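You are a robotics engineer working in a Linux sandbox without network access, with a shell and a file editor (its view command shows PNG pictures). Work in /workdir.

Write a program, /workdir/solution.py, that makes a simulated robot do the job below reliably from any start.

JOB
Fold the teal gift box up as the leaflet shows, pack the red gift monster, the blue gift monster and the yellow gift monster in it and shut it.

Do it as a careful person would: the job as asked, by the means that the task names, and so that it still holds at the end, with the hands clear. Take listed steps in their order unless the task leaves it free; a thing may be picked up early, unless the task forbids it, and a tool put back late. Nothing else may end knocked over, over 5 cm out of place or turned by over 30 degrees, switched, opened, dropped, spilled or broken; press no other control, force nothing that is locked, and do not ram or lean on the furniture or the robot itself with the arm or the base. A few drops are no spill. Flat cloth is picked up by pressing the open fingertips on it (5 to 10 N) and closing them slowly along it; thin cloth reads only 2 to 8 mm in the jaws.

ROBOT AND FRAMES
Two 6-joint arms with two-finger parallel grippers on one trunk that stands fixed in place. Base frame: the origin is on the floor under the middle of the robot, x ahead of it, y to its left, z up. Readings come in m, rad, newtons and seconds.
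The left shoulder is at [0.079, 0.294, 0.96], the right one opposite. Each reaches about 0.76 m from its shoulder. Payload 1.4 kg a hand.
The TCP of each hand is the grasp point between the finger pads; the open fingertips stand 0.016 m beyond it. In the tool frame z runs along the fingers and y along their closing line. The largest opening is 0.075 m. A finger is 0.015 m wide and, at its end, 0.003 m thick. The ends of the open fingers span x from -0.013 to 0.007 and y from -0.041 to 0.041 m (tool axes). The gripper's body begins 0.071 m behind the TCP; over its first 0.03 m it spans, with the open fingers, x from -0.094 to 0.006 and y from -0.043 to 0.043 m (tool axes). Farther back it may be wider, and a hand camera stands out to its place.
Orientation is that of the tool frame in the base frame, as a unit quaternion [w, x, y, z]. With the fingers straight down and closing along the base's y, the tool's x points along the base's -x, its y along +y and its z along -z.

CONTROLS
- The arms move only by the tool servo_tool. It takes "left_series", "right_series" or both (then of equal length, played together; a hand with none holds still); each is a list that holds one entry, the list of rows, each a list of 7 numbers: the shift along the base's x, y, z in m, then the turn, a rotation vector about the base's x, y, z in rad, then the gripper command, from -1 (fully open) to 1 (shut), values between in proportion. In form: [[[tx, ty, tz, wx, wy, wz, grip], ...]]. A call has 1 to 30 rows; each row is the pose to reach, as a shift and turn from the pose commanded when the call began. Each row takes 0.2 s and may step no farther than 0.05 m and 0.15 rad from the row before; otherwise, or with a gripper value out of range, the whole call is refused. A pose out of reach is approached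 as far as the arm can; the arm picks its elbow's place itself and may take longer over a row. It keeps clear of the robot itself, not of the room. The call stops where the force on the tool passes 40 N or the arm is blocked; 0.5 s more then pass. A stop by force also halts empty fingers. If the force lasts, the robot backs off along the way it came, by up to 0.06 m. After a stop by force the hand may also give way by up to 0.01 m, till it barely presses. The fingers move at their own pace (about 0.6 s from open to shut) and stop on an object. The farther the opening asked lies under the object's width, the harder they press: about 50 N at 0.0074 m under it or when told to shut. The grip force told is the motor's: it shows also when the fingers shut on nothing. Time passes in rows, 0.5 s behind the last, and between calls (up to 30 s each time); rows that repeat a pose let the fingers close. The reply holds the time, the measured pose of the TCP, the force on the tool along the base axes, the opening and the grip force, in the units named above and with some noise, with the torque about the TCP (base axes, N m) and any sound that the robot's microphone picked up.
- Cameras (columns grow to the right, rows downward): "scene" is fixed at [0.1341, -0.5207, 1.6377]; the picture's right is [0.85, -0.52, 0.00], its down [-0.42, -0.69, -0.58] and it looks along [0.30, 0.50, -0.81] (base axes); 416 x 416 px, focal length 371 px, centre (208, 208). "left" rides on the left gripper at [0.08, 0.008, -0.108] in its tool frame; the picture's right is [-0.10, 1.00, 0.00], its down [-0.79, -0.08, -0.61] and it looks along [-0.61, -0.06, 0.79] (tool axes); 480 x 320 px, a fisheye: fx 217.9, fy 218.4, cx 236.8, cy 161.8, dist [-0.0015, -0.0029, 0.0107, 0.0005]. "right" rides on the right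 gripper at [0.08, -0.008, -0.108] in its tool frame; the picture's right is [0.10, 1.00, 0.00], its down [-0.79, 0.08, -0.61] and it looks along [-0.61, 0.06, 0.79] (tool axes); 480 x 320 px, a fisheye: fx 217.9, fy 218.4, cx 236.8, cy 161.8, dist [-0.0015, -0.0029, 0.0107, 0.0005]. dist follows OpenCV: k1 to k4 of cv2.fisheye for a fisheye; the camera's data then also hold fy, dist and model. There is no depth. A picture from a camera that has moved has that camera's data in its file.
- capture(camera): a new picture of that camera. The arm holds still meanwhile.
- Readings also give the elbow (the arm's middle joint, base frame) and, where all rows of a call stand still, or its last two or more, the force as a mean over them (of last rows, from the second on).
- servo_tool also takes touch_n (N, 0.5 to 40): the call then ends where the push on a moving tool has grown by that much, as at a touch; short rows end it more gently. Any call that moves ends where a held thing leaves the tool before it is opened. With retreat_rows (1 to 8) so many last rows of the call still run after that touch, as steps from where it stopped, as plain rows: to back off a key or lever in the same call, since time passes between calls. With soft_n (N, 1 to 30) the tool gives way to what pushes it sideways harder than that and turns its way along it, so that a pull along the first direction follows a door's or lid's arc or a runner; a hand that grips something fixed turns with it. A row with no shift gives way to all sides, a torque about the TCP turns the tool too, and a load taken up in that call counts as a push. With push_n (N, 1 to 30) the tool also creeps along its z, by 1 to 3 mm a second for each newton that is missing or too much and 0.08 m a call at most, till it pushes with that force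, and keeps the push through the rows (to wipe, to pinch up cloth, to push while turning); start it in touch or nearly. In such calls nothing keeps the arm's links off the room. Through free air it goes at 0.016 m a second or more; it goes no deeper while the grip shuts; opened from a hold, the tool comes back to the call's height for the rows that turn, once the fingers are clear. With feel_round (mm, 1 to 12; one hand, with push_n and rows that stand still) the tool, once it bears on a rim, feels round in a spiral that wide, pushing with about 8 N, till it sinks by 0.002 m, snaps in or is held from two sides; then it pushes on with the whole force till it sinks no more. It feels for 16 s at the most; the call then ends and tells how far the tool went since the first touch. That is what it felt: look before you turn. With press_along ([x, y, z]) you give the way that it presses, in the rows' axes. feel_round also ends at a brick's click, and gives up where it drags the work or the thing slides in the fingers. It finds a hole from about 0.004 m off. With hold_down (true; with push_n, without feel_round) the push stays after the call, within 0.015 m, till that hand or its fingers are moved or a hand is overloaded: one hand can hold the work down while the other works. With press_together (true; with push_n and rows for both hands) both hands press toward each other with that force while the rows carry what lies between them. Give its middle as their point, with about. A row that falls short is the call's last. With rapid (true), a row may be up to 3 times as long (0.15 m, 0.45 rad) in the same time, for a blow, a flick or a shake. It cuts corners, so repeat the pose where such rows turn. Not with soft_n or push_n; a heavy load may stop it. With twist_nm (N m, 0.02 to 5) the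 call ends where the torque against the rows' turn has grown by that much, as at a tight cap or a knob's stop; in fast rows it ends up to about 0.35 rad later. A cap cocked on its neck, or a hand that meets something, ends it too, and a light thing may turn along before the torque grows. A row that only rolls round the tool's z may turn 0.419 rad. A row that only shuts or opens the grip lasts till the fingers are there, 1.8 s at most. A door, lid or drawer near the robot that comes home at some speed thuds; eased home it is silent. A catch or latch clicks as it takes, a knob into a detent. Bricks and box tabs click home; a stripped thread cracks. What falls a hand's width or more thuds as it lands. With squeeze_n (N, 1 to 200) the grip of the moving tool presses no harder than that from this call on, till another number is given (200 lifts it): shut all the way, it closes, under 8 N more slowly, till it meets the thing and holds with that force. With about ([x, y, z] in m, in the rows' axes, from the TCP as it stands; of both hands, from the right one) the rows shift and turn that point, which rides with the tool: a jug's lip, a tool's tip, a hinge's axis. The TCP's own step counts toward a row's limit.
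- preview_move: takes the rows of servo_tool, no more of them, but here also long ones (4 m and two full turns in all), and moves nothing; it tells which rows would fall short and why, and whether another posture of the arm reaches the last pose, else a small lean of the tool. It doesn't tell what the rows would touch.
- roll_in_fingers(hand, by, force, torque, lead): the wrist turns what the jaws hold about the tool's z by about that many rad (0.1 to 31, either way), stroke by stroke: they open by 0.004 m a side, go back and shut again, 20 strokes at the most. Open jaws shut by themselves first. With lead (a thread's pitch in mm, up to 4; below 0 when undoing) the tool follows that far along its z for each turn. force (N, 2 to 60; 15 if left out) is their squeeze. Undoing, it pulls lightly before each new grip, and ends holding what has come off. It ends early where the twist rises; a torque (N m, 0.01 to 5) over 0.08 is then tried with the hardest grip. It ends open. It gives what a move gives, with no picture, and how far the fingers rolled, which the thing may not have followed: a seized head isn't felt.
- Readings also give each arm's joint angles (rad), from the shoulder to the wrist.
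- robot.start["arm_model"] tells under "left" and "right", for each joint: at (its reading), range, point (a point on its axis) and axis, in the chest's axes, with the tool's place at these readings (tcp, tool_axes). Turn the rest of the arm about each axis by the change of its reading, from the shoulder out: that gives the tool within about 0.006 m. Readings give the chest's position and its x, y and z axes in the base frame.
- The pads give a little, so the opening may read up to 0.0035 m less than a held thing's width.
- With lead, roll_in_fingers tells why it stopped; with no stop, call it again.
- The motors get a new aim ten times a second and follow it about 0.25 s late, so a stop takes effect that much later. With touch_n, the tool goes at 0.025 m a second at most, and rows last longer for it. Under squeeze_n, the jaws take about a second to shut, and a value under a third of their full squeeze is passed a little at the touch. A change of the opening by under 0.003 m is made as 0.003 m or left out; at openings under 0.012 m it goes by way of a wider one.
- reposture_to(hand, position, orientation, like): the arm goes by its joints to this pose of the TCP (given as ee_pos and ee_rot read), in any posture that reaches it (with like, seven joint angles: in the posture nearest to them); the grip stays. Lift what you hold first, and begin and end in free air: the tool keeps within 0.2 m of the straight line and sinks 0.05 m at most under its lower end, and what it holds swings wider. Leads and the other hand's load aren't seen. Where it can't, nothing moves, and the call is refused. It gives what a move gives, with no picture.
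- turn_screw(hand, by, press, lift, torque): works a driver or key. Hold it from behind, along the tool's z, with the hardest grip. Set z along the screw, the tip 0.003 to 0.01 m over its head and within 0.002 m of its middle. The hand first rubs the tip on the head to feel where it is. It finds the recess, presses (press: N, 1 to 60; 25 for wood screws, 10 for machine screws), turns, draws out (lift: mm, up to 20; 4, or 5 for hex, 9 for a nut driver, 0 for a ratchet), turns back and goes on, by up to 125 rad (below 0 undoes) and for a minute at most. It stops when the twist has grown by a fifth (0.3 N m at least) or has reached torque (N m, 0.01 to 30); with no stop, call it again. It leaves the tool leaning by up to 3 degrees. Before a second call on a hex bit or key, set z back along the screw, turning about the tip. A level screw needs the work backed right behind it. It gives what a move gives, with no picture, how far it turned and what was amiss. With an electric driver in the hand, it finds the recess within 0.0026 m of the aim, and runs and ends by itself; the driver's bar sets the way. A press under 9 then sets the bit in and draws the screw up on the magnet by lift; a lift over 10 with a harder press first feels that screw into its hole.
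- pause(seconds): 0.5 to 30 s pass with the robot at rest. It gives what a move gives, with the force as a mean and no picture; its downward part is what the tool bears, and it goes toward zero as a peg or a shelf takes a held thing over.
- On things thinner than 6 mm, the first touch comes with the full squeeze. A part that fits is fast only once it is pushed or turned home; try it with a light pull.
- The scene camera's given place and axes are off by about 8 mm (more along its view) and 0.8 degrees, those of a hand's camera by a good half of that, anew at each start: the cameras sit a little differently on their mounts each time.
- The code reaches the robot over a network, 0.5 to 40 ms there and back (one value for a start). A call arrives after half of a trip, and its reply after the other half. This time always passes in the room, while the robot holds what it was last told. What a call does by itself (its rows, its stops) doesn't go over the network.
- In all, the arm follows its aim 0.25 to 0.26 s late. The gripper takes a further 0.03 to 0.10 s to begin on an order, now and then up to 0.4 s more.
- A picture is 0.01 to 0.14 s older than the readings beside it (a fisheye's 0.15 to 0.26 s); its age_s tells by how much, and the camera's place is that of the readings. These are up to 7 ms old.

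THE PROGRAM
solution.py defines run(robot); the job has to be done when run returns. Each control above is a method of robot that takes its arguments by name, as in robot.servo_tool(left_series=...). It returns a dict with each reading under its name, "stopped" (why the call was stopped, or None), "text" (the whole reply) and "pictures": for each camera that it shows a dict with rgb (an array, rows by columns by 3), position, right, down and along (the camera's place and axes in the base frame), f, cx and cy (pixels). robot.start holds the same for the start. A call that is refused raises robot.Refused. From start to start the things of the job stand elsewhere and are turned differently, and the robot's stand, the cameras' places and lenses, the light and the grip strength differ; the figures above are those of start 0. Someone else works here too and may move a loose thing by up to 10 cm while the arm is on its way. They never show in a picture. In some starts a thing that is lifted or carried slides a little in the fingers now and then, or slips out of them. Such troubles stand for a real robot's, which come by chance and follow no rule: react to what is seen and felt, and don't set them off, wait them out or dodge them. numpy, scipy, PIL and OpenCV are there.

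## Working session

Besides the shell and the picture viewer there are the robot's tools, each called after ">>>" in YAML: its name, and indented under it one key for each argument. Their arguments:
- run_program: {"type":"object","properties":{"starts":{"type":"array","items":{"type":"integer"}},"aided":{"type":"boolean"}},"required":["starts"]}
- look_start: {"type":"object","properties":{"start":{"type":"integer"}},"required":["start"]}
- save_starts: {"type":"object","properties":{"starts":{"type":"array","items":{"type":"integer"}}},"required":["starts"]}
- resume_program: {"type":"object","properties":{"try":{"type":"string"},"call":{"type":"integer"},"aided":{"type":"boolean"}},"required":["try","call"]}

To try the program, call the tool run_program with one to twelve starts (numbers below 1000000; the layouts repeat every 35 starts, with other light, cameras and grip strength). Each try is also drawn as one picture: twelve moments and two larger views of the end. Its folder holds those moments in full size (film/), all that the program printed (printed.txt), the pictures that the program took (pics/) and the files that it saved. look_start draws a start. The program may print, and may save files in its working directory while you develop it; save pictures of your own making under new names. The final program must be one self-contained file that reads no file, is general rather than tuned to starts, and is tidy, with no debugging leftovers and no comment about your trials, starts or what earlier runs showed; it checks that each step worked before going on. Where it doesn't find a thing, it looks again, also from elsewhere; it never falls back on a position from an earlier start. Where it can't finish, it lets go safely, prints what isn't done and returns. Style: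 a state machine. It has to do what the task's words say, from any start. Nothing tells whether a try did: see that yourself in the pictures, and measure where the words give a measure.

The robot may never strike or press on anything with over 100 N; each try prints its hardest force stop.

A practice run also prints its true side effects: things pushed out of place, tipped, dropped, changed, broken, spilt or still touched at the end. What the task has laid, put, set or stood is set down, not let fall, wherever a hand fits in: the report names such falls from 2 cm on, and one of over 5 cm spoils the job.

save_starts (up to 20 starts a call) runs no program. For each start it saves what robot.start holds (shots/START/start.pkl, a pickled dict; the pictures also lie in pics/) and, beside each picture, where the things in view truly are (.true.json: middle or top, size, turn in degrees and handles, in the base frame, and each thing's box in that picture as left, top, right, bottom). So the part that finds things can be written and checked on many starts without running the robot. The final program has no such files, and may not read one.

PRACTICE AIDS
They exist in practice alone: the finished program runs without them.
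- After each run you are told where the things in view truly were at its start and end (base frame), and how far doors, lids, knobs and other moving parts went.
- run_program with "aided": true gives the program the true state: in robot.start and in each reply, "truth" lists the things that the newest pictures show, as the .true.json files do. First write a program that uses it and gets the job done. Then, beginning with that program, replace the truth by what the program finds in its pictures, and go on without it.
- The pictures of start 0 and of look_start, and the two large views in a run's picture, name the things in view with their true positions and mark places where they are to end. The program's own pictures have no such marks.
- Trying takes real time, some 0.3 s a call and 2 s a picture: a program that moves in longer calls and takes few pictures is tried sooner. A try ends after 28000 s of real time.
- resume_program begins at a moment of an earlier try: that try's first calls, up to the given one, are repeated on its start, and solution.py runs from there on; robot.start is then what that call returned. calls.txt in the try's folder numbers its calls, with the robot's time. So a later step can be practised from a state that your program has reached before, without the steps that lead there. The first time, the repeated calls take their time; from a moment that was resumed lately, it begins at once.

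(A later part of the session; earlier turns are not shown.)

```bash
cd /workdir; cat src/e_eyes.py src/f_table.py
```

```text
# ---------------------------------------------------------------- the cameras

BACKLASH = np.array([5, 2, 0.7, 1.5, 1.5, 1.8]) * 1e-3    # radians
WIDE = 20, 14, 10, 10, 7, 5, 3.5, 2.5, 1.7, 1.2, 0.9, 0.7, 0.7    # pixels by which a fit reaches out, round by round
MIDDLE, NARROW = WIDE[3:], WIDE[5:]
TIPS = np.array([(6.8, -39, 14), (6.8, 39, 14)])    # the open fingers' ends as the hand's camera sees them


class Eye:
    """A camera with its errors: those of the joints that carry it, then that of its seat."""

    def __init__(self, name, arm=None):
        self.name, self.arm, self.error = name, arm, np.zeros(12)
        self.spread = np.repeat([0.025, 4, 0.009] if arm else [1, 8, 0.014], [6, 3, 3])

    def picture(self, reply, arms):
        picture, arm = Picture(reply["pictures"][self.name]), self.arm
        picture.eye = self
        if arm:
            picture.joints = arm.q - BACKLASH * np.clip((arm.sent_q - arm.q) / 0.012, -1, 1)
            picture.given, picture.open = arm.chain.pose(arm.q).inverse() @ picture.given, arm.opening > OPEN - 1
        self.place(picture)
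        picture.sort([hand.pose()(part) for hand in arms for part in hand_parts(hand.opening)[1:]])
        return picture

    def place(self, picture):
        """Sets where the picture was truly taken from; gives how that changes with the errors."""
        tool, points, axes = self.arm.chain.links(picture.joints + self.error[:6]) if self.arm else (WORLD, *np.zeros((2, 6, 3)))
        picture.camera = camera = (tool @ picture.given).nudged(self.error[6:])
        return np.c_[np.c_[np.cross(axes, camera.p - points) @ camera.R, axes @ camera.R].T, np.eye(6)]

    def fingertips(self, pictures):
        """What the fingertips in its pictures say of the camera's seat: a firmness, and the pull against it."""
        pictures = [picture for picture in pictures if picture.eye is self and self.arm and picture.open]
        H, pull = np.zeros((6, 6)), np.zeros(6)
        for tip in pictures[0].given.nudged(self.error[6:]).local(TIPS) if pictures else ():
            rays = [ray for picture in pictures for ray in picture.wedge_point(tip)]
            if len(rays) > 1:
                ray = unit(np.median(rays, 0))
                across, J = (EYE - np.outer(ray, ray)) / 0.6 ** 2, np.c_[-EYE, np.cross(EYE, tip)]
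                H, pull = H + J.T @ across @ J, pull + J.T @ across @ tip
        return H, pull


def slack_of(shift=0.01, turn=0.01, bend=0.01, loose=()):
    """How far a box's place and creases may be off."""
    return np.r_[shift, shift, turn, [25 if name in loose else bend for name in CREASES]]


def calibrate(eyes, sightings):
    """Finds the cameras' errors from pairs of the flat blank and pictures of it, and puts the blanks right.
    The blank is taken to have stayed from one sighting to the next unless the pictures say otherwise."""
    n, ties = 12 * len(eyes), np.full(len(sightings) - 1, 1e-3)
    noise = np.diag(np.repeat([0.5, 0.002], 3) ** 2)
    x = np.r_[np.ravel([eye.error for eye in eyes]), np.ravel([box.place for box, _ in sightings])]
    prior = np.r_[np.ravel([eye.spread ** -2 for eye in eyes]), np.zeros(len(x) - n)]
    for shake, scales in ((8, 3), WIDE), ((2, 0.7), NARROW):
        seen, seats = [], [eye.error[6:] for eye in eyes]
        tips = [eye.fingertips([p for _, pictures in sightings for p in pictures if scales is NARROW]) for eye in eyes]
        for k, (box, pictures) in enumerate(sightings):
            _, cameras, firmness = fit_box(box, pictures, slack_of(), shake, scales)
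            seen += [(k, picture, box.frame.inverse() @ camera, np.linalg.solve(np.eye(6) + firm @ noise, firm))
                     for picture, camera, firm in zip(pictures, cameras, firmness)]
        for turn in range(15):
            H, pull = np.diag(prior + 1e-6), prior * x
            for k, picture, camera, firm in seen:
                own, at = 12 * eyes.index(picture.eye), n + 3 * k
                J, B = np.zeros((6, len(x))), on_table(*x[at:at + 3])
                J[:, own:own + 12], C = picture.eye.place(picture), B @ camera
                J[:3, at:at + 2], J[:, at + 2] = -C.R[:2].T, -np.radians(np.r_[np.cross(EYE[2], C.p - B.p) @ C.R, C.R[2]])
                off = C.twist_to(picture.camera)
                picture.chi = off @ firm @ off
                weighted = J.T @ firm / (1 + off @ firm @ off / 25 * (turn > 1))
                H, pull = H + weighted @ J, pull + weighted @ off
            for k, (firm, off) in enumerate(tips):
                own = slice(12 * k + 6, 12 * k + 12)
                H[own, own] += firm
                pull[own] += off + firm @ (x[own] - seats[k])
            for k in range(len(ties)):
                J = np.zeros((3, len(x)))
                J[:, n + 3 * k:n + 3 * k + 6] = np.c_[-EYE, EYE]
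                moved, scale = J @ x, np.array([1, 1, 9])
                moved[2] = wrap(moved[2])
                ties[k] = 9 / (0.01 + scale @ moved ** 2) if turn > 1 else 1e-3
                H, pull = H + ties[k] * (J.T * scale) @ J, pull + ties[k] * (J.T * scale) @ moved
            x -= np.linalg.solve(H, pull)
            for eye, error in zip(eyes, x[:n].reshape(-1, 12)):
                eye.error = error.copy()
        for sighting, place in zip(sightings, x[n:].reshape(-1, 3)):
            sighting[0] = Box(*place)
            for picture in sighting[1]:
                picture.eye.place(picture)
    for eye in eyes:
        if eye.arm:
            eye.arm.offset = eye.error[:6]


def best_fit(guesses, pictures, slack, shake, scales):
    """The best of the boxes fitted from these guesses; `right` and `wrong` are the areas that speak for and against it."""
    fits = []
    for guess in guesses:
        box, cameras, _ = fit_box(guess, pictures, slack, shake, scales)
        rim = box.rim()
        box.right, box.wrong = sum(picture.misfit(rim, camera) for picture, camera in zip(pictures, cameras))
        fits.append(box)
    return max(fits, key=lambda box: box.right - 2 * box.wrong)


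def scan_creases(box, pictures, names):
    """The box with these creases set, one after the other, to the angles that the pictures bear out best."""
    for name in sorted(names, key=CREASES.index):
        now = box.angles[name]
        box = max((box.bent({name: angle}) for angle in [now, *range(-50 if "ear" in name else 0, 111, 10)]),
                  key=lambda other: sum(picture.agreement(other.rim()) for picture in pictures) - 0.4 * abs(other.angles[name] - now))
    return box


class Seer(Rig):
    """The robot with its cameras, and what it knows of the box."""

    LOOKOUTS = ((26, 6, 0), (-30, 10, 0)), ((15, 30, 40), (-45, 25, -30)), ((45, 15, -30), (-20, 25, 40))

    def __init__(self, robot):
        super().__init__(robot)
        self.eyes = [Eye("left", self.left), Eye("right", self.right), Eye("scene")]
        self.table, self.sightings, self.loose = None, [], set()
        self.monsters, self.packed = {}, set()
        self.box = self.hoped = Box(430, 150, 0)

    def capture(self, *arms, scene=False):
        return [eye.picture(self.robot.capture(camera=eye.name), self.arms) for eye in self.eyes if eye.arm in arms or scene and not eye.arm]

    def gaze(self, arm, target, tilt, pitch, roll=0, far=200, gap=OPEN):
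        """A way-point from which this hand's camera looks at the target, more aslant if it must."""
        for more in 0, 10, -10, 20, -20, 30, 40, 50:
            R = aim(tilt, pitch + more, roll * (1 - abs(more) / 60), -90)
            way = Way(WORLD, target - R @ (-20, 0, far - 16), R, gap, slack=20, step=46, margin=25)
            if arm.can([way]):
                return way
        raise Halt(f"the {arm.name} hand cannot look at {np.round(target)}")

    def sight_blank(self, pictures):
        """Finds the flat blank, with cameras that may not be calibrated yet."""
        how = pictures, slack_of(100, 30), (8, 3), WIDE
        box = best_fit([self.box], *how)
        if box.wrong > 0.015 * box.right or box.right < 4e4:
            box = best_fit([box] + search_box(Box(430, 150, 0), pictures, 228, 180), *how)
        self.note("sight", box, pictures)
        if box.wrong < 0.04 * box.right and box.right > 4e4:
            self.box = self.hoped = Box(*box.place)
            self.sightings.append([self.box, pictures])

    def expect(self, angles=None, place=None):
        """Notes what the coming step is meant to change."""
        self.hoped = self.box.bent(angles or {}).moved(self.box.place if place is None else place)
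        self.loose = set(angles or ())

    def believe(self, box):
        self.box, self.hoped = box, box.bent({name: self.hoped.angles[name] for name in self.loose})

    def to_lookout(self, views):
        """Aims both hands' cameras at the box, and more at the panels that were worked on."""
        rim = self.hoped.rim()
        middle = (rim.min(0) + rim.max(0)) / 4 + self.hoped.frame.p / 2
        if 0 < len(self.loose) < 4:
            middle += 0.7 * (rim[np.isin(RIM_PANEL, [list(PANELS).index(name) for name in self.loose])].mean(0) - middle) * (1, 0, 0)
        middle[1:] = min(middle[1], 290), max(TABLE + 20, rim[:, 2].max() - 70)
        self.move({arm: self.gaze(arm, middle - (0, 50 * arm.side, 0), *view) for arm, view in zip(self.arms, views)}, hold=3)

    def locate(self, pictures):
        """Finds the box's place and folds in these pictures; tells whether that worked."""
        how = slack_of(10, 4, 2.5, self.loose), (0.8, 0.2), MIDDLE
        box = best_fit([self.hoped, self.box], pictures, *how)
        if box.wrong > 150:
            box = best_fit([box, scan_creases(box, pictures, self.loose)], pictures, *how)
        if box.wrong > 0.015 * box.right + 400 or box.right < 2e4:
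            more = pictures + self.capture(scene=True)
            guesses = [box] + [scan_creases(guess, more, self.loose) for guess in search_box(self.hoped, more, 156, 90)]
            box = best_fit(guesses, more, *how)
            box = best_fit([box, scan_creases(box, more, CREASES)], more, *how)
        self.note("look", box, pictures)
        if box.wrong > 0.03 * box.right + 400 or box.right < 2e4:
            return False
        self.loose = set()
        self.believe(box)
        return True

    def spot_monsters(self, pictures):
        """Notes where the monsters show, each from the nearest camera."""
        for colour in COLOURS:
            seen = [(norm(at - picture.camera.p), *at) for picture in pictures for at in [picture.monster(colour, self.table)] if at is not None]
            if seen:
                self.monsters[colour] = np.array(min(seen)[1:])
                x, y, _ = self.box.frame.local(self.monsters[colour])
                self.packed = self.packed - {colour} | ({colour} if abs(x) < 57 and -36 < y < 70 else set())
        self.note_monsters()

    def look(self):
        """Finds the box anew, from other lookouts if need be."""
        for views in self.LOOKOUTS:
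            self.resync()
            self.to_lookout(views)
            pictures = self.capture(*self.arms)
            if self.locate(pictures):
                return self.spot_monsters(pictures)
        raise Halt("the box cannot be made out")

    def ready(self, paths):
        """Goes to where the work begins, and makes sure that the box is still as it was; gives its frame."""
        self.move(paths, hold=3)
        if not self.robot:
            return self.box.frame
        pictures = self.capture(*paths)
        box = best_fit([self.box], pictures, slack_of(2, 0.7, 1.5), (0.8, 0.2), NARROW)
        self.note("ready", box, pictures)
        if box.wrong > 0.04 * box.right + 400:
            raise Halt("the box is not as it was")
        self.believe(box)
        return box.frame


# ---------------------------------------------------------------- the table and what lies on it

CELL = 5
XS, YS = np.arange(100, 1000, CELL), np.arange(-500, 950, CELL)
CELLS = np.stack(np.meshgrid(XS, YS, [TABLE], indexing="ij"), -1)[:, :, 0]
TRAY = np.array([125, 55])    # half its length and width


def beyond_tray(tray, points):
    """How far these points lie outside a tray at this place."""
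    out = np.abs((points[..., :2] - tray[:2]) @ rot(z=tray[2])[:2, :2]) - TRAY
    return norm(out.clip(0)) + out.max(-1).clip(None, 0)


class Table:
    """The table's front edge, the wall at its left end, the foot of the leaflet, and the place of the tray."""

    def __init__(self, pictures, box):
        votes, steps = np.zeros(CELLS.shape[:2], np.float32), []
        for picture in pictures:
            uv = picture.project(CELLS)
            bare = at_pixels(picture.bare(), uv)
            votes += bare
            light = np.log(at_pixels(picture.rgb.sum(-1), uv) + 60)
            seen = (bare[3:] & bare[2:-1])[:, np.abs(YS - 100) < 350]
            step = (np.abs(light[2:-1] - light[:-3]) > 0.12)[:, np.abs(YS - 100) < 350]
            steps.append([(step & seen).sum(1), seen.sum(1)])
        votes = cv2.medianBlur(votes, 3)
        rim = box.rim()
        covered = np.zeros(votes.shape, np.uint8)
        for i in range(len(PANELS)):
            cv2.fillPoly(covered, [np.int32((rim[RIM_PANEL == i, 1::-1] - (YS[0], XS[0])) / CELL + 0.5)], 1)
        free = np.maximum((votes / (0.6 * cv2.dilate(votes, disc(14)) + 1)).clip(0, 1), cv2.dilate(covered, disc(1)))
        self.tray = self.find_tray(free)
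        stepped, seen = np.sum(steps, 0)
        edges = XS[1:-2][(stepped > 0.45 * seen + 20) & (XS[1:-2] < rim[:, 0].min() + 15)]
        self.edge = max(edges, default=XS[0])
        self.wall = YS[(free[np.abs(XS - 500) < 100].mean(0) > 0.5) & (YS > 0)].max()
        if self.tray is not None:
            free[beyond_tray(self.tray, CELLS) < 40] = 1
        blocked = (free[:, np.abs(YS - 150) < 200] < 0.5).mean(1) > 0.15
        self.leaflet = min(XS[blocked & (XS > 650)], default=XS[-1])

    @staticmethod
    def find_tray(free):
        """The oblong of the tray's size that is least like the table, with table all round it."""
        patch = np.stack(np.meshgrid(*[np.arange(-32, 33) * CELL] * 2, [TABLE], indexing="ij"), -1)[:, :, 0]
        within = (np.abs(CELLS[..., 0] - 430) < 250) & (np.abs(CELLS[..., 1] + 130) < 280)
        found = []
        for yaw in np.arange(-90, 90, 3):
            out = beyond_tray((0, 0, yaw), patch)
            inside, around = out < -2, (out > 2) & (out < 22)
            score = cv2.filter2D(free, -1, around / around.sum() - inside / inside.sum()) * within
            found.append((score.max(), *CELLS.reshape(-1, 3)[score.argmax(), :2], yaw))
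        score, *place = max(found)
        return np.array(place) if score > 0.25 else None

    def gaps(self, box, places):
        """The room that the box has at each of these places: to the tray, the wall, the leaflet, the robot and the table's edge."""
        corners = cv2.convexHull(np.float32(box.frame.local(box.rim())[:, :2]))[:, 0]
        corners = np.linspace(corners, np.roll(corners, 1, 0), 200).transpose(1, 0, 2).reshape(-1, 2)
        corners = corners[np.unique(np.cumsum(norm(np.diff(corners, axis=0))) // 30, return_index=True)[1]]
        points = placed(places[..., None, :], np.c_[corners, 0 * corners[:, 0]])
        x, y = points[..., 0], points[..., 1]
        return beyond_tray(self.tray, points).min(-1), self.wall - y.max(-1), self.leaflet - x.max(-1), x.min(-1) / 3 - 20, (x.mean(-1) - self.edge) / 3

    def crowding(self, box, places, on_the_way=False):
        """How much the box lacks in room at each of these places; on its way it needs no more than it has now."""
        had = self.gaps(box, box.place) if on_the_way else [25] * 5
        return sum(((25 - gap).clip(0) ** 2 - max(0, 25 - now) ** 2).clip(0) for gap, now in zip(self.gaps(box, places), had))

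    def pushes(self, box, goal, shoulders):
        """The first pushes of the best series that bring the flat blank to its goal: each push's number, and its number of steps."""
        places, costs, firsts, found = box.place[None], np.zeros(1), None, []
        for margin in 0, 25, 25, 25, 25:
            ahead = placed(places[:, None, None], PUSHED)
            tips = placed(ahead, CONTACTS[:, None])
            tips[:, :, 0] = placed(places[:, None], LANDINGS)
            x, y, _ = np.moveaxis(tips, -1, 0)
            room = np.min([x - max(225, self.edge + 15), self.leaflet - 50 - x, self.wall - np.interp(x, (250, 550), (200, 95)) - y,
                           beyond_tray(self.tray, tips) - 25], 0)
            able = np.any([np.cumprod(np.minimum(room, 235 - np.abs(norm(tips[..., :2] - at) - 410)) > margin, 2) for at in shoulders], 0)
            toll = np.full(able.shape, 1e9)
            toll[able] = 2 + self.crowding(box, ahead[able], True) / 10
            toll[:, :, 0] = 50
            cost = costs[:, None, None] + toll.cumsum(2)
            off = np.c_[placed(ahead, MIDDLE_OF_BLANK).reshape(-1, 3) - placed(goal, MIDDLE_OF_BLANK)]
            off[:, 2] = 2.5 * wrap(off[:, 2])
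            score = cost.ravel() + 3 * norm(off)
            score[::PUSHED.shape[1]] = 1e9
            best = score.argsort()[:5000]
            best = best[np.sort(np.unique(off[best] // 25, axis=0, return_index=True)[1])[:150]]
            node, push, steps = np.unravel_index(best, able.shape)
            firsts = np.c_[push, steps] if firsts is None else firsts[node]
            places, costs = ahead[node, push, steps], cost[node, push, steps]
            found += zip(score[best], *firsts.T)
        self.best = min(found)  # dev
        return list(dict.fromkeys((push, steps) for score, push, steps in sorted(found) if score < 1e8))

    def route(self, box, goal):
        """Places along which the box can be dragged to its goal, turning on the way where there is room."""
        first, last, routes = placed(box.place, MIDDLE_OF_BLANK), placed(goal, MIDDLE_OF_BLANK), []
        vias = [(first + last)[:2] / 2] + [(x, y) for x in range(340, 600, 30) for y in range(100, 480, 40)]
        turn = wrap(last[2] - first[2])
        for a, b in (0, 1), (0.5, 0.5), (0, 0.6), (0.4, 1), (0.2, 0.8):
            knots = np.array([[first, (*via, first[2] + a * turn), (*via, first[2] + b * turn), (*last[:2], first[2] + turn)] for via in vias])
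            places = placed(np.concatenate([np.linspace(knots[:, i], knots[:, i + 1], 9, axis=1)[:, 1:] for i in range(3)], 1), -MIDDLE_OF_BLANK)
            lengths = norm(np.diff(knots, axis=1) * (1, 1, 2)).repeat(8, 1) / 8
            costs = ((self.crowding(box, places, True) + 30) * lengths).sum(1)
            routes.append((costs.min(), places[costs.argmin()]))
        places = min(routes, key=lambda route: route[0])[1]
        gone = np.r_[0, np.cumsum(norm(np.diff(np.vstack([box.place, places]), axis=0) * (1, 1, 3)) + 1e-6)]
        marks = np.linspace(0, gone[-1], int(gone[-1] / 20) + 3)
        return np.array([np.interp(marks, gone, column) for column in np.vstack([box.place, places]).T]).T

    def holds(self, points):
        x, y = points[..., 0], points[..., 1]
        return (x > self.edge) & (x < self.leaflet - 20) & (y < self.wall) & (y > self.tray[1] - 250)

    def overhang(self, box, panel):
        return self.edge - box.rim()[RIM_PANEL == list(PANELS).index(panel), 0].min()

    def in_the_way(self, hand, joints, margin):
        """Whether an arm comes too near the wall or the leaflet, or passes over the table or the tray's load by less than `margin`."""
        x, y, z = hand.T - [[0], [0], [TABLE]]
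        over_tray = self.tray is not None and np.any(z - margin < np.interp(beyond_tray(self.tray, hand), (-18, 0, 10, 11), (46, 22, 14, -99)))
        low = margin > 0 and z.min() < margin + 15 or joints[:, 2].min() < TABLE + 60
        return over_tray or low or max(y.max() + 30, joints[:, 1].max() + 100) > self.wall or np.any(x - 0.25 * z > self.leaflet - 15)
```

```bash
cd /workdir; sed -n 1,430p src/g_job.py
```

```text
# ---------------------------------------------------------------- the job


def rest(most):
    """The angle to which a crease springs back from the most that it was bent."""
    return max(0.0, 0.61 * most - 10)


def crease(B, name, s):
    """A frame on the crease of a panel that hangs on the flat part of the box, with the panel toward s times x."""
    _, (x, y), out, _ = PANELS[name]
    return B.sub(rot(z=np.degrees(np.arctan2(s * out[1], s * out[0]))), (x, y + 12 * ("wing" in name), MID))


def swung(s, angle, r, off=0):
    """In a crease's frame, the place r from the crease and off behind the panel."""
    return s * (r * cos(angle) + off * sin(angle)), 0, r * sin(angle) - off * cos(angle)


# The stages of the job: where the box usually stands for each, and its steps.
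STAGES = {(428, 125, -83): ("raise_sides", "press_side", "turn_ear", "fold_ear"),
          (428, 125, -84): ("tip_forward", "front_wall", "seat"),
          (340, 120, -90): ("raise_wing left", "press_wing left"),
          (340, 125, -90): ("raise_wing right", "press_wing right"),
          (400, 50, 0): ("back_wall", "lid_flap", "pack", "shut", "press_lid")}


def stage_of(step):
    return next((place for place, steps in STAGES.items() if " ".join(step).startswith(steps)), None)


WHY = []  # dev


SPOTS = np.array([(-40, 32, 0), (36, 32, 0), (-40, -22, 0), (36, -22, 0)])    # for the monsters, clear of the wings and the flap
LIGHT_SQUEEZE, FULL_SQUEEZE = 10, 200
CREASING = 12    # rows for which a side is held down; a crease sets with time


class Job(Seer):
    """The state machine. Each state is a method; "inspect" follows every one that names no other, and checks its work."""

    def __init__(self, robot):
        super().__init__(robot)
        self.stage, self.goal, self.leeway, self.lean = None, None, 0, 0
        self.tucked, self.latched, self.tries = frozenset(), False, Counter()

    def hands(self, name):
        """This hand and the other."""
        return self.arms[::1 if name == "left" else -1]

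    def step(self, state, *about):
        return getattr(self, state)(*about) or ("inspect",)

    def advance(self, state):
        """Runs one state and gives the next."""
        self.tries[state] += state != ("inspect",)
        if self.tries[state] > {"push": 25, "drag": 30}.get(state[0], 8):
            return "give_up",
        try:
            return self.step(*state)
        except (Halt, self.robot.Refused) as trouble:
            print("   HALT", self.robot.n, trouble)  # dev
            self.tries[state] += state == ("inspect",)
            self.back_off()
            return ("inspect",) if self.table else ("survey",)

    def give_up(self):
        left = [colour for colour in COLOURS if colour not in self.packed]
        print(f"Not done: the step '{' '.join(self.todo())}' and all that follow it; not packed: {', '.join(left) or 'none'}; the box is not shut.")

    def rep(self, tag, *arms, **k):
        self.robot and rep(self, tag, *arms, **k)

    def note(self, *a):
        note(self, *a)

    def note_monsters(self):
        note_monsters(self)

    def back_off(self):
        """Lets go and draws both hands back along their fingers, then up."""
        for arm in self.arms:
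            arm.relax()
        for back, up in (0, 0), (40, 15), (20, 90):
            paths = {}
            for arm in self.arms:
                tool, gap = arm.pose(arm.goal), max(arm.gap, (OPEN if arm.opening < 20 else 56) * (arm.opening > 1))
                ways = [Way(WORLD, tool((0, 0, 16 - k * back)) + (0, 0, up), tool.R, gap, slack=30, stay=2 * (not up), escape=not k or not up) for k in (1, 0)]
                if tool.p[2] < TABLE + 190:
                    paths[arm] = next((way for way in ways if arm.can([way])), [])
            with suppress(Halt, self.robot.Refused):
                self.move(paths, **({"squeeze_n": FULL_SQUEEZE} if up else {}))

    def todo(self):
        """The first step that is not done."""
        angles, hands = self.box.angles, ("left", "right")
        if not self.latched:
            steps = [(("raise_sides",), min(angles["left side"], angles["right side"]) < 25)]
            for hand in hands:
                again = self.tries["press_side", hand] == 1 and not self.tries["turn_ear", "left", "front"]
                steps += [(("press_side", hand), angles[hand + " side"] < (84 if again else 74))]
            for hand, (end, least) in product(hands, (("front", 15), ("back", -55))):
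                ear = angles[f"{hand} {end} ear"]
                steps += [(("turn_ear", hand, end), ear < least), (("fold_ear", hand, end), (hand, end) not in self.tucked or ear < 40)]
            undone = angles["front wall"] < 80 or self.tries["seat",] >= self.tries["front_wall",]
            steps += [(("tip_forward",), angles["front wall"] < 14), (("front_wall",), undone), (("seat",), True)]
        elif angles["back wall"] < 22:
            steps = [((step, hand), angles[hand + " lid wing"] < enough) for hand in hands for step, enough in (("raise_wing", 25), ("press_wing", 85))]
            steps += [(("back_wall",), True)]
        else:
            steps = [(("lid_flap",), angles["lid flap"] < 40)] + [(("pack", colour), colour not in self.packed) for colour in COLOURS]
            steps += [(("shut",), angles["back wall"] + angles["lid"] < 150), (("press_lid",), angles["back wall"] + angles["lid"] < 176), (("done",), True)]
        return next(step for step, open_yet in steps if open_yet)

    def rehearse(self, step):
        """A twin that has been through this step, with the hands as upright as their reach allows; or None."""
        if self.table.overhang(self.box, "front wall" if step[0] == "tip_forward" else "base") > 45 * ("wing" in step[0]):
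            return None
        for lean in 0, 0.5, 1:
            twin = self.twin()
            twin.lean = lean
            try:
                twin.step(*step)
                twin.box = twin.hoped
                twin.to_lookout(self.LOOKOUTS[0])
                return twin
            except Halt as e:
                WHY.append((step, str(e)))

    def workable(self, place):
        """Whether the steps of this stage can be done with the box at that place."""
        twin, stage = self.twin(), stage_of(self.todo())
        twin.box = twin.hoped = self.box.moved(place)
        while twin and stage_of(twin.todo()) == stage:
            twin = twin.rehearse(twin.todo())
        return bool(twin)

    def best_place(self, elsewhere=False):
        """The workable place with room round it that is nearest to the usual one for this stage."""
        shifts = np.array(list(product(range(-60, 91, 15), range(-40, 161, 15), range(-20, 41, 10))))
        places = stage_of(self.todo()) + shifts
        stretch = (norm(places[:, :2] - self.right.shoulder) - 570).clip(0)
        costs = norm(shifts * (1, 0.7, 1.5)) + 2 * stretch + self.table.crowding(self.box, places)
        costs += 150 * elsewhere * (norm((places - self.box.place) * (1, 1, 3)) < 45)
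        found = []
        for _ in range(500):
            i = costs.argmin()
            if found and (costs[i] > min(found)[0] or len(found) > 7):
                break
            if self.workable(places[i]):
                misses = sum(not self.workable(places[i] + off) for off in ((9, 9, 2), (-9, -9, -2), (-9, 9, -2), (9, -9, 2)))
                found.append((costs[i] + 35 * misses + 40 * (misses > 0), i))
            costs[i] = np.inf
            costs[norm((places - places[i]) / (12, 50, 15)) < 1] *= 1.15
        if not found:
            raise Halt("there is no room to go on")
        return places[min(found)[1]]

    def inspect(self):
        """Looks at the box and chooses the next step; the box is moved first if it lies badly for that."""
        self.look()
        if self.box.angles["front wall"] < 70:
            self.latched, self.clicks = False, 0
        step = self.todo()
        if step[0] == "done":
            return step
        if stage_of(step) != self.stage:
            self.stage, self.goal, self.leeway = stage_of(step), self.best_place(), 33
        if self.tries[step] in (2, 4) and self.box.angles["back wall"] < 22:    # a step that keeps failing is tried at another place
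            self.tries[step] += 1
            self.goal, self.leeway = self.best_place(elsewhere=True), 25
        off = self.box.place - self.goal
        if np.hypot(norm(off[:2]), 3 * wrap(off[2])) < self.leeway or self.box.angles["back wall"] + self.box.angles["lid"] > 70:
            twin = self.rehearse(step)
            if twin:
                self.lean, self.leeway = twin.lean, max(self.leeway, 55)
                return ("study",) if self.sightings else step
            self.goal = self.best_place(elsewhere=norm(off[:2]) < 14)
        self.leeway += 2
        return ("push",) if self.box.angles["left side"] < 25 else ("drag",)

    # ------------------------------------------------------------ getting to know the table

    def survey(self):
        L, R = self.arms
        if not self.sightings:
            self.sight_blank([eye.picture(self.robot.start, self.arms) for eye in self.eyes])
        for left, right in (((5, 10, -70, 240, 0), (-10, 10, 70, 240, 0)), ((30, 5, 0, 210), (-35, 10, 0, 210)),
                            ((10, 40, 55, 190), (-30, 35, -55, 200)), ((40, 25, -40, 170), (-45, 5, 20, 200))):
            middle = np.clip(self.box.frame((0, 60, 0)), (380, 80, 0), (500, 250, TABLE))
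            aside = np.interp(right[0], (-30, -10), (middle[1] - 110, -130))
            self.move({L: self.gaze(L, middle + (0, 50, 0), *left), R: self.gaze(R, np.r_[middle[0], aside, TABLE], *right)}, hold=3)
            self.sight_blank(self.capture(L, R, scene=True))
        if len(self.sightings) < 3:
            return "survey",
        calibrate(self.eyes, self.sightings)
        self.box = self.hoped = self.sightings[-1][0]
        self.table = Table([picture for _, pictures in self.sightings for picture in pictures], self.box)
        L.table = R.table = self.table
        print("table", vars(self.table))  # dev
        if self.table.tray is None:
            self.table = None
            return "survey",

    def study(self):
        """Calibrates the hands on the flat blank, in postures like those of the work."""
        L, R = self.arms
        for left, right in (((50, 15, 0, 130), (-50, 15, 0, 130)), ((15, 0, -85, 150), (-15, 5, 70, 150)), ((10, -10, 10, 130), (-15, 0, -20, 130)),
                            ((15, 35, 60, 150), (-25, 35, -50, 150)), ((60, 30, -15, 150), (-60, 25, 15, 150))):
            with suppress(Halt):
                self.move({arm: self.gaze(arm, self.box.frame((110 * arm.side, 20, 0)), *view) for arm, view in ((L, left), (R, right))}, hold=3)
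                self.sight_blank(self.capture(L, R))
        calibrate(self.eyes, self.sightings)
        self.note("calibrated", self.sightings[-1][0], [])
        self.box = self.hoped = self.sightings[-1][0]
        self.sightings = []

    # ------------------------------------------------------------ moving the box

    @staticmethod
    def park(arm):
        """Where this hand is out of the other one's way."""
        return Way(WORLD, (330, 50 - 330 * arm.side, 940), aim(yaw=-90), step=46)

    def nearest(self, point):
        """The arms, the one on this point's side first."""
        return self.arms[::1 if point[1] > 0 else -1]

    def push(self):
        """A fingertip on the table pushes the flat blank toward its goal."""
        def tip(arm, at, high=0, **k):
            x, y = at[:2] - arm.shoulder
            R = aim(0, np.interp(np.hypot(x, y), (250, 330, 430, 540, 610), (-20, -8, 0, 20, 40)), 0, np.degrees(np.arctan2(y, x)) - 90)
            return Way(WORLD, (*at[:2], TABLE + high), R, 0, slack=15, **k)

        def ways(arm, push, steps, level=0):
            down, places = placed(self.box.place, LANDINGS[push]), placed(self.box.place, PUSHED[push, :steps + 1])
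            tips = placed(places, CONTACTS[push])
            along = unit(np.diff([down, *tips], axis=0) * (1, 1, 0))
            return ([tip(arm, down, 70), tip(arm, down, 20, step=25), tip(arm, down, step=6), tip(arm, down, push=(0, 0, -2.5), rows=2)]
                    + [tip(arm, at, level, push=3 * way - (0, 0, 2.5), step=18) for at, way in zip(tips, along)]
                    + [tip(arm, tips[-1], level, rows=3), tip(arm, tips[-1] - 5 * along[-1], 15), tip(arm, tips[-1], 80)])
        pushes = self.table.pushes(self.box, self.goal, [arm.shoulder for arm in self.arms])
        arm, push, steps = self.first_able(ways, ((arm, push, steps) for push, steps in pushes[:40] for arm in self.nearest(placed(self.box.place, LANDINGS[push]))))
        self.move({other: self.park(other) for other in self.arms if other is not arm})
        self.ready({arm: ways(arm, push, steps)[0]})
        self.expect(place=placed(self.box.place, PUSHED[push, steps]))
        self.move({arm: ways(arm, push, steps)[1:4]})
        self.rep(f"down {CONTACTS[push]} {PUSHED[push, steps].round()} -> {self.hoped.place.round()} goal {self.goal}", arm)
        path = ways(arm, push, steps, arm.pose()((0, 0, 16))[2] - TABLE)
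        self.move({arm: path[4:-3]})
        self.rep("pushed", arm)
        self.move({arm: path[-3:]})

    @staticmethod
    def first_able(ways, choices):
        """The first of the choices, each led by an arm, whose ways that arm can go."""
        for choice in choices:
            if choice[0].can(ways(*choice)):
                return choice
        raise Halt("neither hand can get at it")

    def drag(self):
        """A hand takes a side wall from above and drags the box toward its goal."""
        def ways(arm, s, pitch, roll, share, slack=1):
            name = "left side" if s < 0 else "right side"
            wall, angle = self.box.frame.inverse() @ self.box.panel(name), self.box.angles[name]

            def grip(place, out=0, **k):
                return Way(on_table(*place), wall((s * (89 + 25 + out), 0, MID)), aim(-s * (90 - angle), pitch, roll), slack=slack, **k)
            places = route[:max(2, int(len(route) * share))] + self.box.place - route[0]
            return ([grip(places[0], 65, gap=36), grip(places[0], step=15), grip(places[0], gap=0, stay=2)] + [grip(place) for place in places[1:]]
                    + [grip(places[-1], stay=1), grip(places[-1], gap=36, stay=2), grip(places[-1], 70)])
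        route = self.table.route(self.box, self.goal)
        choice = self.first_able(ways, ((arm, s, pitch, roll, share) for share in (1, 0.6, 0.3) for pitch in (0, 15, -15, 30)
                                        for arm in self.arms for s in (arm.side, -arm.side) for roll in (0, 180)))
        arm, share = choice[0], choice[-1]
        self.move({other: self.park(other) for other in self.arms if other is not arm})
        self.ready({arm: ways(*choice)[0]})
        self.expect(place=route[max(2, int(len(route) * share)) - 1])
        path = ways(*choice, slack=10)
        self.move({arm: path[1:3]})
        self.rep(f"taken {choice[1:]} -> {self.hoped.place.round()}", arm)
        self.gripped(arm)
        self.move({arm: path[3:-2]}, laden=True)
        self.settle(arm, within=6, tries=1)
        self.rep("dragged", arm)
        self.move({arm: path[-2:]})

    # ------------------------------------------------------------ sides and ears

    def scoop(self):
        """The left hand gets the flat blank's edge between its fingers. One pad lifts the edge by its corner, while
        the right hand holds the blank; it then turns so that its other corner goes under."""
        L, R = self.arms
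        B, holder, corner = self.box.frame, aim(-30, 12), (-6, 0, 16)

        def pad(at, tilt, pitch, yaw, push=0, down=0, **k):
            return Way(B, at, aim(tilt, pitch, 0, yaw), OPEN, 1, (push, 0, -down), corner, **k)
        B = self.ready({L: pad((-152, 6, 30), 5, -4, -8), R: Way(B, (120, 0, 30), holder, 0)})
        self.move({R: [Way(B, (120, 6, 3), holder, step=6), Way(B, (120, 6, 3), holder, push=(0, 0, -18), rows=3)],
                   L: [pad((-150, 6, 0), 5, -4, -8, 0, 1, step=6, stay=2), pad((-138, 6, 0), 5, -4, -8, 7, 2, rows=4)]})
        self.rep("push", L, R)
        c = B.local(L.pose()((-6, OPEN / 2, 16))) + (0, 0, 21)
        for way in [pad(c, 5, -4, -8, 7, rows=6), pad(c, 5, 35, -8, 7, turn=5), pad(c, 15, 35, 4, 6, turn=5), pad(c, 32, 35, 4, 4.3, turn=5), pad(c, 49, 35, 2, 3, turn=5),
                    pad(c + (10, 0, -3), 57, 29, 0, 1, turn=5), pad(c + (22, 0, -6), 64, 15, 0, turn=5)]:
            self.move({L: way})
            self.rep(f"scoop {B.local(L.pose()((-6, OPEN / 2, 16))).round()}", L)
        self.move({L: Way(L.pose(L.goal), (0, 0, 16), EYE, 0, rows=4)}, hold=2)
        self.rep("grip", L)
        self.gripped(L)
        self.move({R: [Way(B, (120, 6, 10), holder, rows=3), Way(B, (190, 0, 110), aim(-45, 15), OPEN)]})
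        self.move({L: Way(B, (-106, 0, 50), aim(64, 15), step=15)}, laden=True)

    def raise_sides(self):
        """The left hand lifts the blank by one side, the right hand takes the other, and both bend them up."""
        L, R = self.arms
        slant, bent = {L: 15, R: 25 + 15 * self.lean}, self.box.angles["left side"]

        def on_side(arm, angle, high=0, r=0, **k):
            r = r + 20 + 3 * arm.side
            return Way(self.box.frame, (arm.side * (89 + r * cos(angle)), 0, high + MID + r * sin(angle)), aim(-arm.side * (90 - angle), slant[arm]), **k)
        if bent < 25:
            self.scoop()
            bent = 0
        else:
            self.ready({L: on_side(L, bent, r=70, gap=30)})
            self.move({L: [on_side(L, bent, step=15), on_side(L, bent, gap=0, stay=2)]})
            self.gripped(L)
        B, under = self.box.frame, aim(-64, slant[R])
        self.expect({"left side": 46, "right side": 46})
        self.move({L: on_side(L, bent + 10, 130, step=15), R: Way(B, (170, 0, 63), under, OPEN, -1)}, laden=True)
        self.move({R: Way(B, (108, 0, 33), under, OPEN, -1, step=15)})
        self.rep("under", L, R)
        self.move({L: on_side(L, bent + 18, 45, step=12), R: on_side(R, 26, 45, finger=-1, step=4)})
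        self.rep("level", L, R)
        self.move({L: on_side(L, bent + 26, 45, rows=4), R: on_side(R, 26, 45, gap=0, finger=-1, rows=5)}, hold=2)
        self.rep("grip", L, R)
        first = {L: bent + 26, R: 26}
        self.move({arm: [on_side(arm, first[arm] + (96 - first[arm]) * k, 45 * min(1, 1.6 * (1 - k))) for k in np.linspace(0.1, 1, 10)] for arm in self.arms})
        self.rep("both", L, R)
        self.move({arm: [on_side(arm, angle) for angle in np.linspace(89, 55, 5)] + [on_side(arm, 52, gap=30, rows=2), on_side(arm, 52, r=55)] for arm in self.arms})

    @staticmethod
    def gripped(arm, least=1):
        if arm.opening < least:
            raise Halt(f"the {arm.name} hand is empty")

    def beside(self, arm):
        """Where and how the other hand holds the base down while this one works on its side."""
        return (-arm.side * 25, 0), aim(arm.side * 35, 15 + 20 * self.lean * (arm.side < 0))

    def hover(self, at, R):
        return Way(self.box.frame, (*at, CARD + 65), R, 0)

    def hold(self, at, R, force=12):
        B, at = self.box.frame, np.array([*at, CARD])
        return [Way(B, at + (0, 0, 22), R, step=25), Way(B, at, R, step=6), Way(B, at, R, push=(0, 0, -force), rows=3)]

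    @staticmethod
    def let_go(arm):
        f = arm.pose(arm.goal)
        return [Way(WORLD, f((0, 0, 16)), f.R, rows=2), Way(WORLD, f((0, 0, 16)) + (0, 0, 75), f.R)]

    def insist(self, arm, way, along, beyond=0):
        """Pushes ever harder along this direction, till the hand is so far beyond the way-point."""
        for more in 0.5, 0.6, 0.8, 1:
            if self.robot and -arm.error() @ along < beyond:
                way.push = way.push + more * along
                self.move({arm: way}, hold=1)
                self.rep("insisted", arm)

    def press_side(self, hand):
        arm, other = self.hands(hand)
        s, name, r, top = arm.side, hand + " side", 37, 160
        start, spot = self.box.angles[name], self.beside(arm)

        def at(angle, r=r, off=0, force=0, **k):
            B, push = self.box.frame, force * np.array([-s * sin(angle), 0, cos(angle)]) - (0, 0, force / 4)
            return Way(B, B.local(self.box.panel(name, angle)((s * (89 + r), 0, -off))), aim(-s * 48, 15 + 15 * self.lean * (s > 0)), 30, -s, push, **k)
        B = self.ready({other: self.hover(*spot), arm: at(start, 80, 10)})
        self.expect({name: 86, hand + " front ear": -35, hand + " back ear": -35})
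        self.move({other: self.hold(*spot), arm: at(start, r, 8, step=15)})
        self.rep("ready", arm, other)
        self.move({arm: [at(a, force=min(5 + (a - 60) / 40, 0.15 * (a - start))) for a in np.linspace(start, 135, 10)]})
        self.rep("135", arm)
        force = 7
        for _ in range(5):
            self.move({arm: at(top, force=force, rows=2)})
            x, _, z = B.local(arm.pose()((0, -s * arm.opening / 2, 16)))
            angle = np.degrees(np.arctan2(z - MID - 2.5, s * x - 89)) % 360
            self.rep(f"top {angle:.0f}", arm)
            if angle > top - 2:
                break
            force += min(4, 0.8 + 0.2 * (top - angle))
        self.move({arm: at(top, force=force + 3, rows=3, stay=CREASING)})
        self.rep("held", arm)
        self.move({arm: [at(a, force=max(0, a - 90) / 12) for a in np.linspace(145, 82, 7)] + [at(78, 80, 10)], other: []})
        self.move({other: self.let_go(other)})

    def turn_ear(self, hand, which):
        """Takes an ear from above and turns it in, past the angles at which a finger's push would jam it against the table."""
        arm, other = self.hands(hand)
        s, end, side, ear = arm.side, -1 if which == "front" else 1, hand + " side", f"{hand} {which} ear"
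        stand, start, spot = self.box.angles[side], self.box.angles[ear], self.beside(arm)

        def ways(arm, top, pitch, roll, slack=3):
            def grip(angle, high=0, **k):
                F = self.box.bent({side: np.interp(angle, (0, 30), (stand, 83))}).panel(ear, angle)
                return Way(F, (s * (89 + 27 + high), end * (71 + 38), MID), aim(-s * 90, pitch, roll + 90 + 90 * end), slack=slack, turn=12, **k)
            free = rest(top) + 10
            return ([grip(start, 65, gap=36), grip(start, step=15), grip(start, gap=0, stay=2)] + [grip(a) for a in np.linspace(start, top, 11)[1:]]
                    + [grip(top, stay=1), grip((top + free) / 2), grip(free), grip(free, gap=44, stay=2), grip(free, 60)])
        choice = self.first_able(ways, product([arm], (76, 68, 60) if end < 0 else (20,), (0, 12, -12), (0, 180)))
        self.ready({other: self.hover(*spot), arm: ways(*choice)[0]})
        self.expect({ear: rest(choice[1])})
        path = ways(*choice, slack=10)
        self.move({other: self.hold(*spot), arm: path[1:3]})
        self.rep(f"taken {choice[1:]}", arm)
        self.gripped(arm)
        self.move({arm: path[3:-4]})
        self.rep("turned", arm)
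        self.move({arm: path[-4:]})
        self.move({other: self.let_go(other)})

    def fold_ear(self, hand, which):
        arm, other = self.hands(hand)
```

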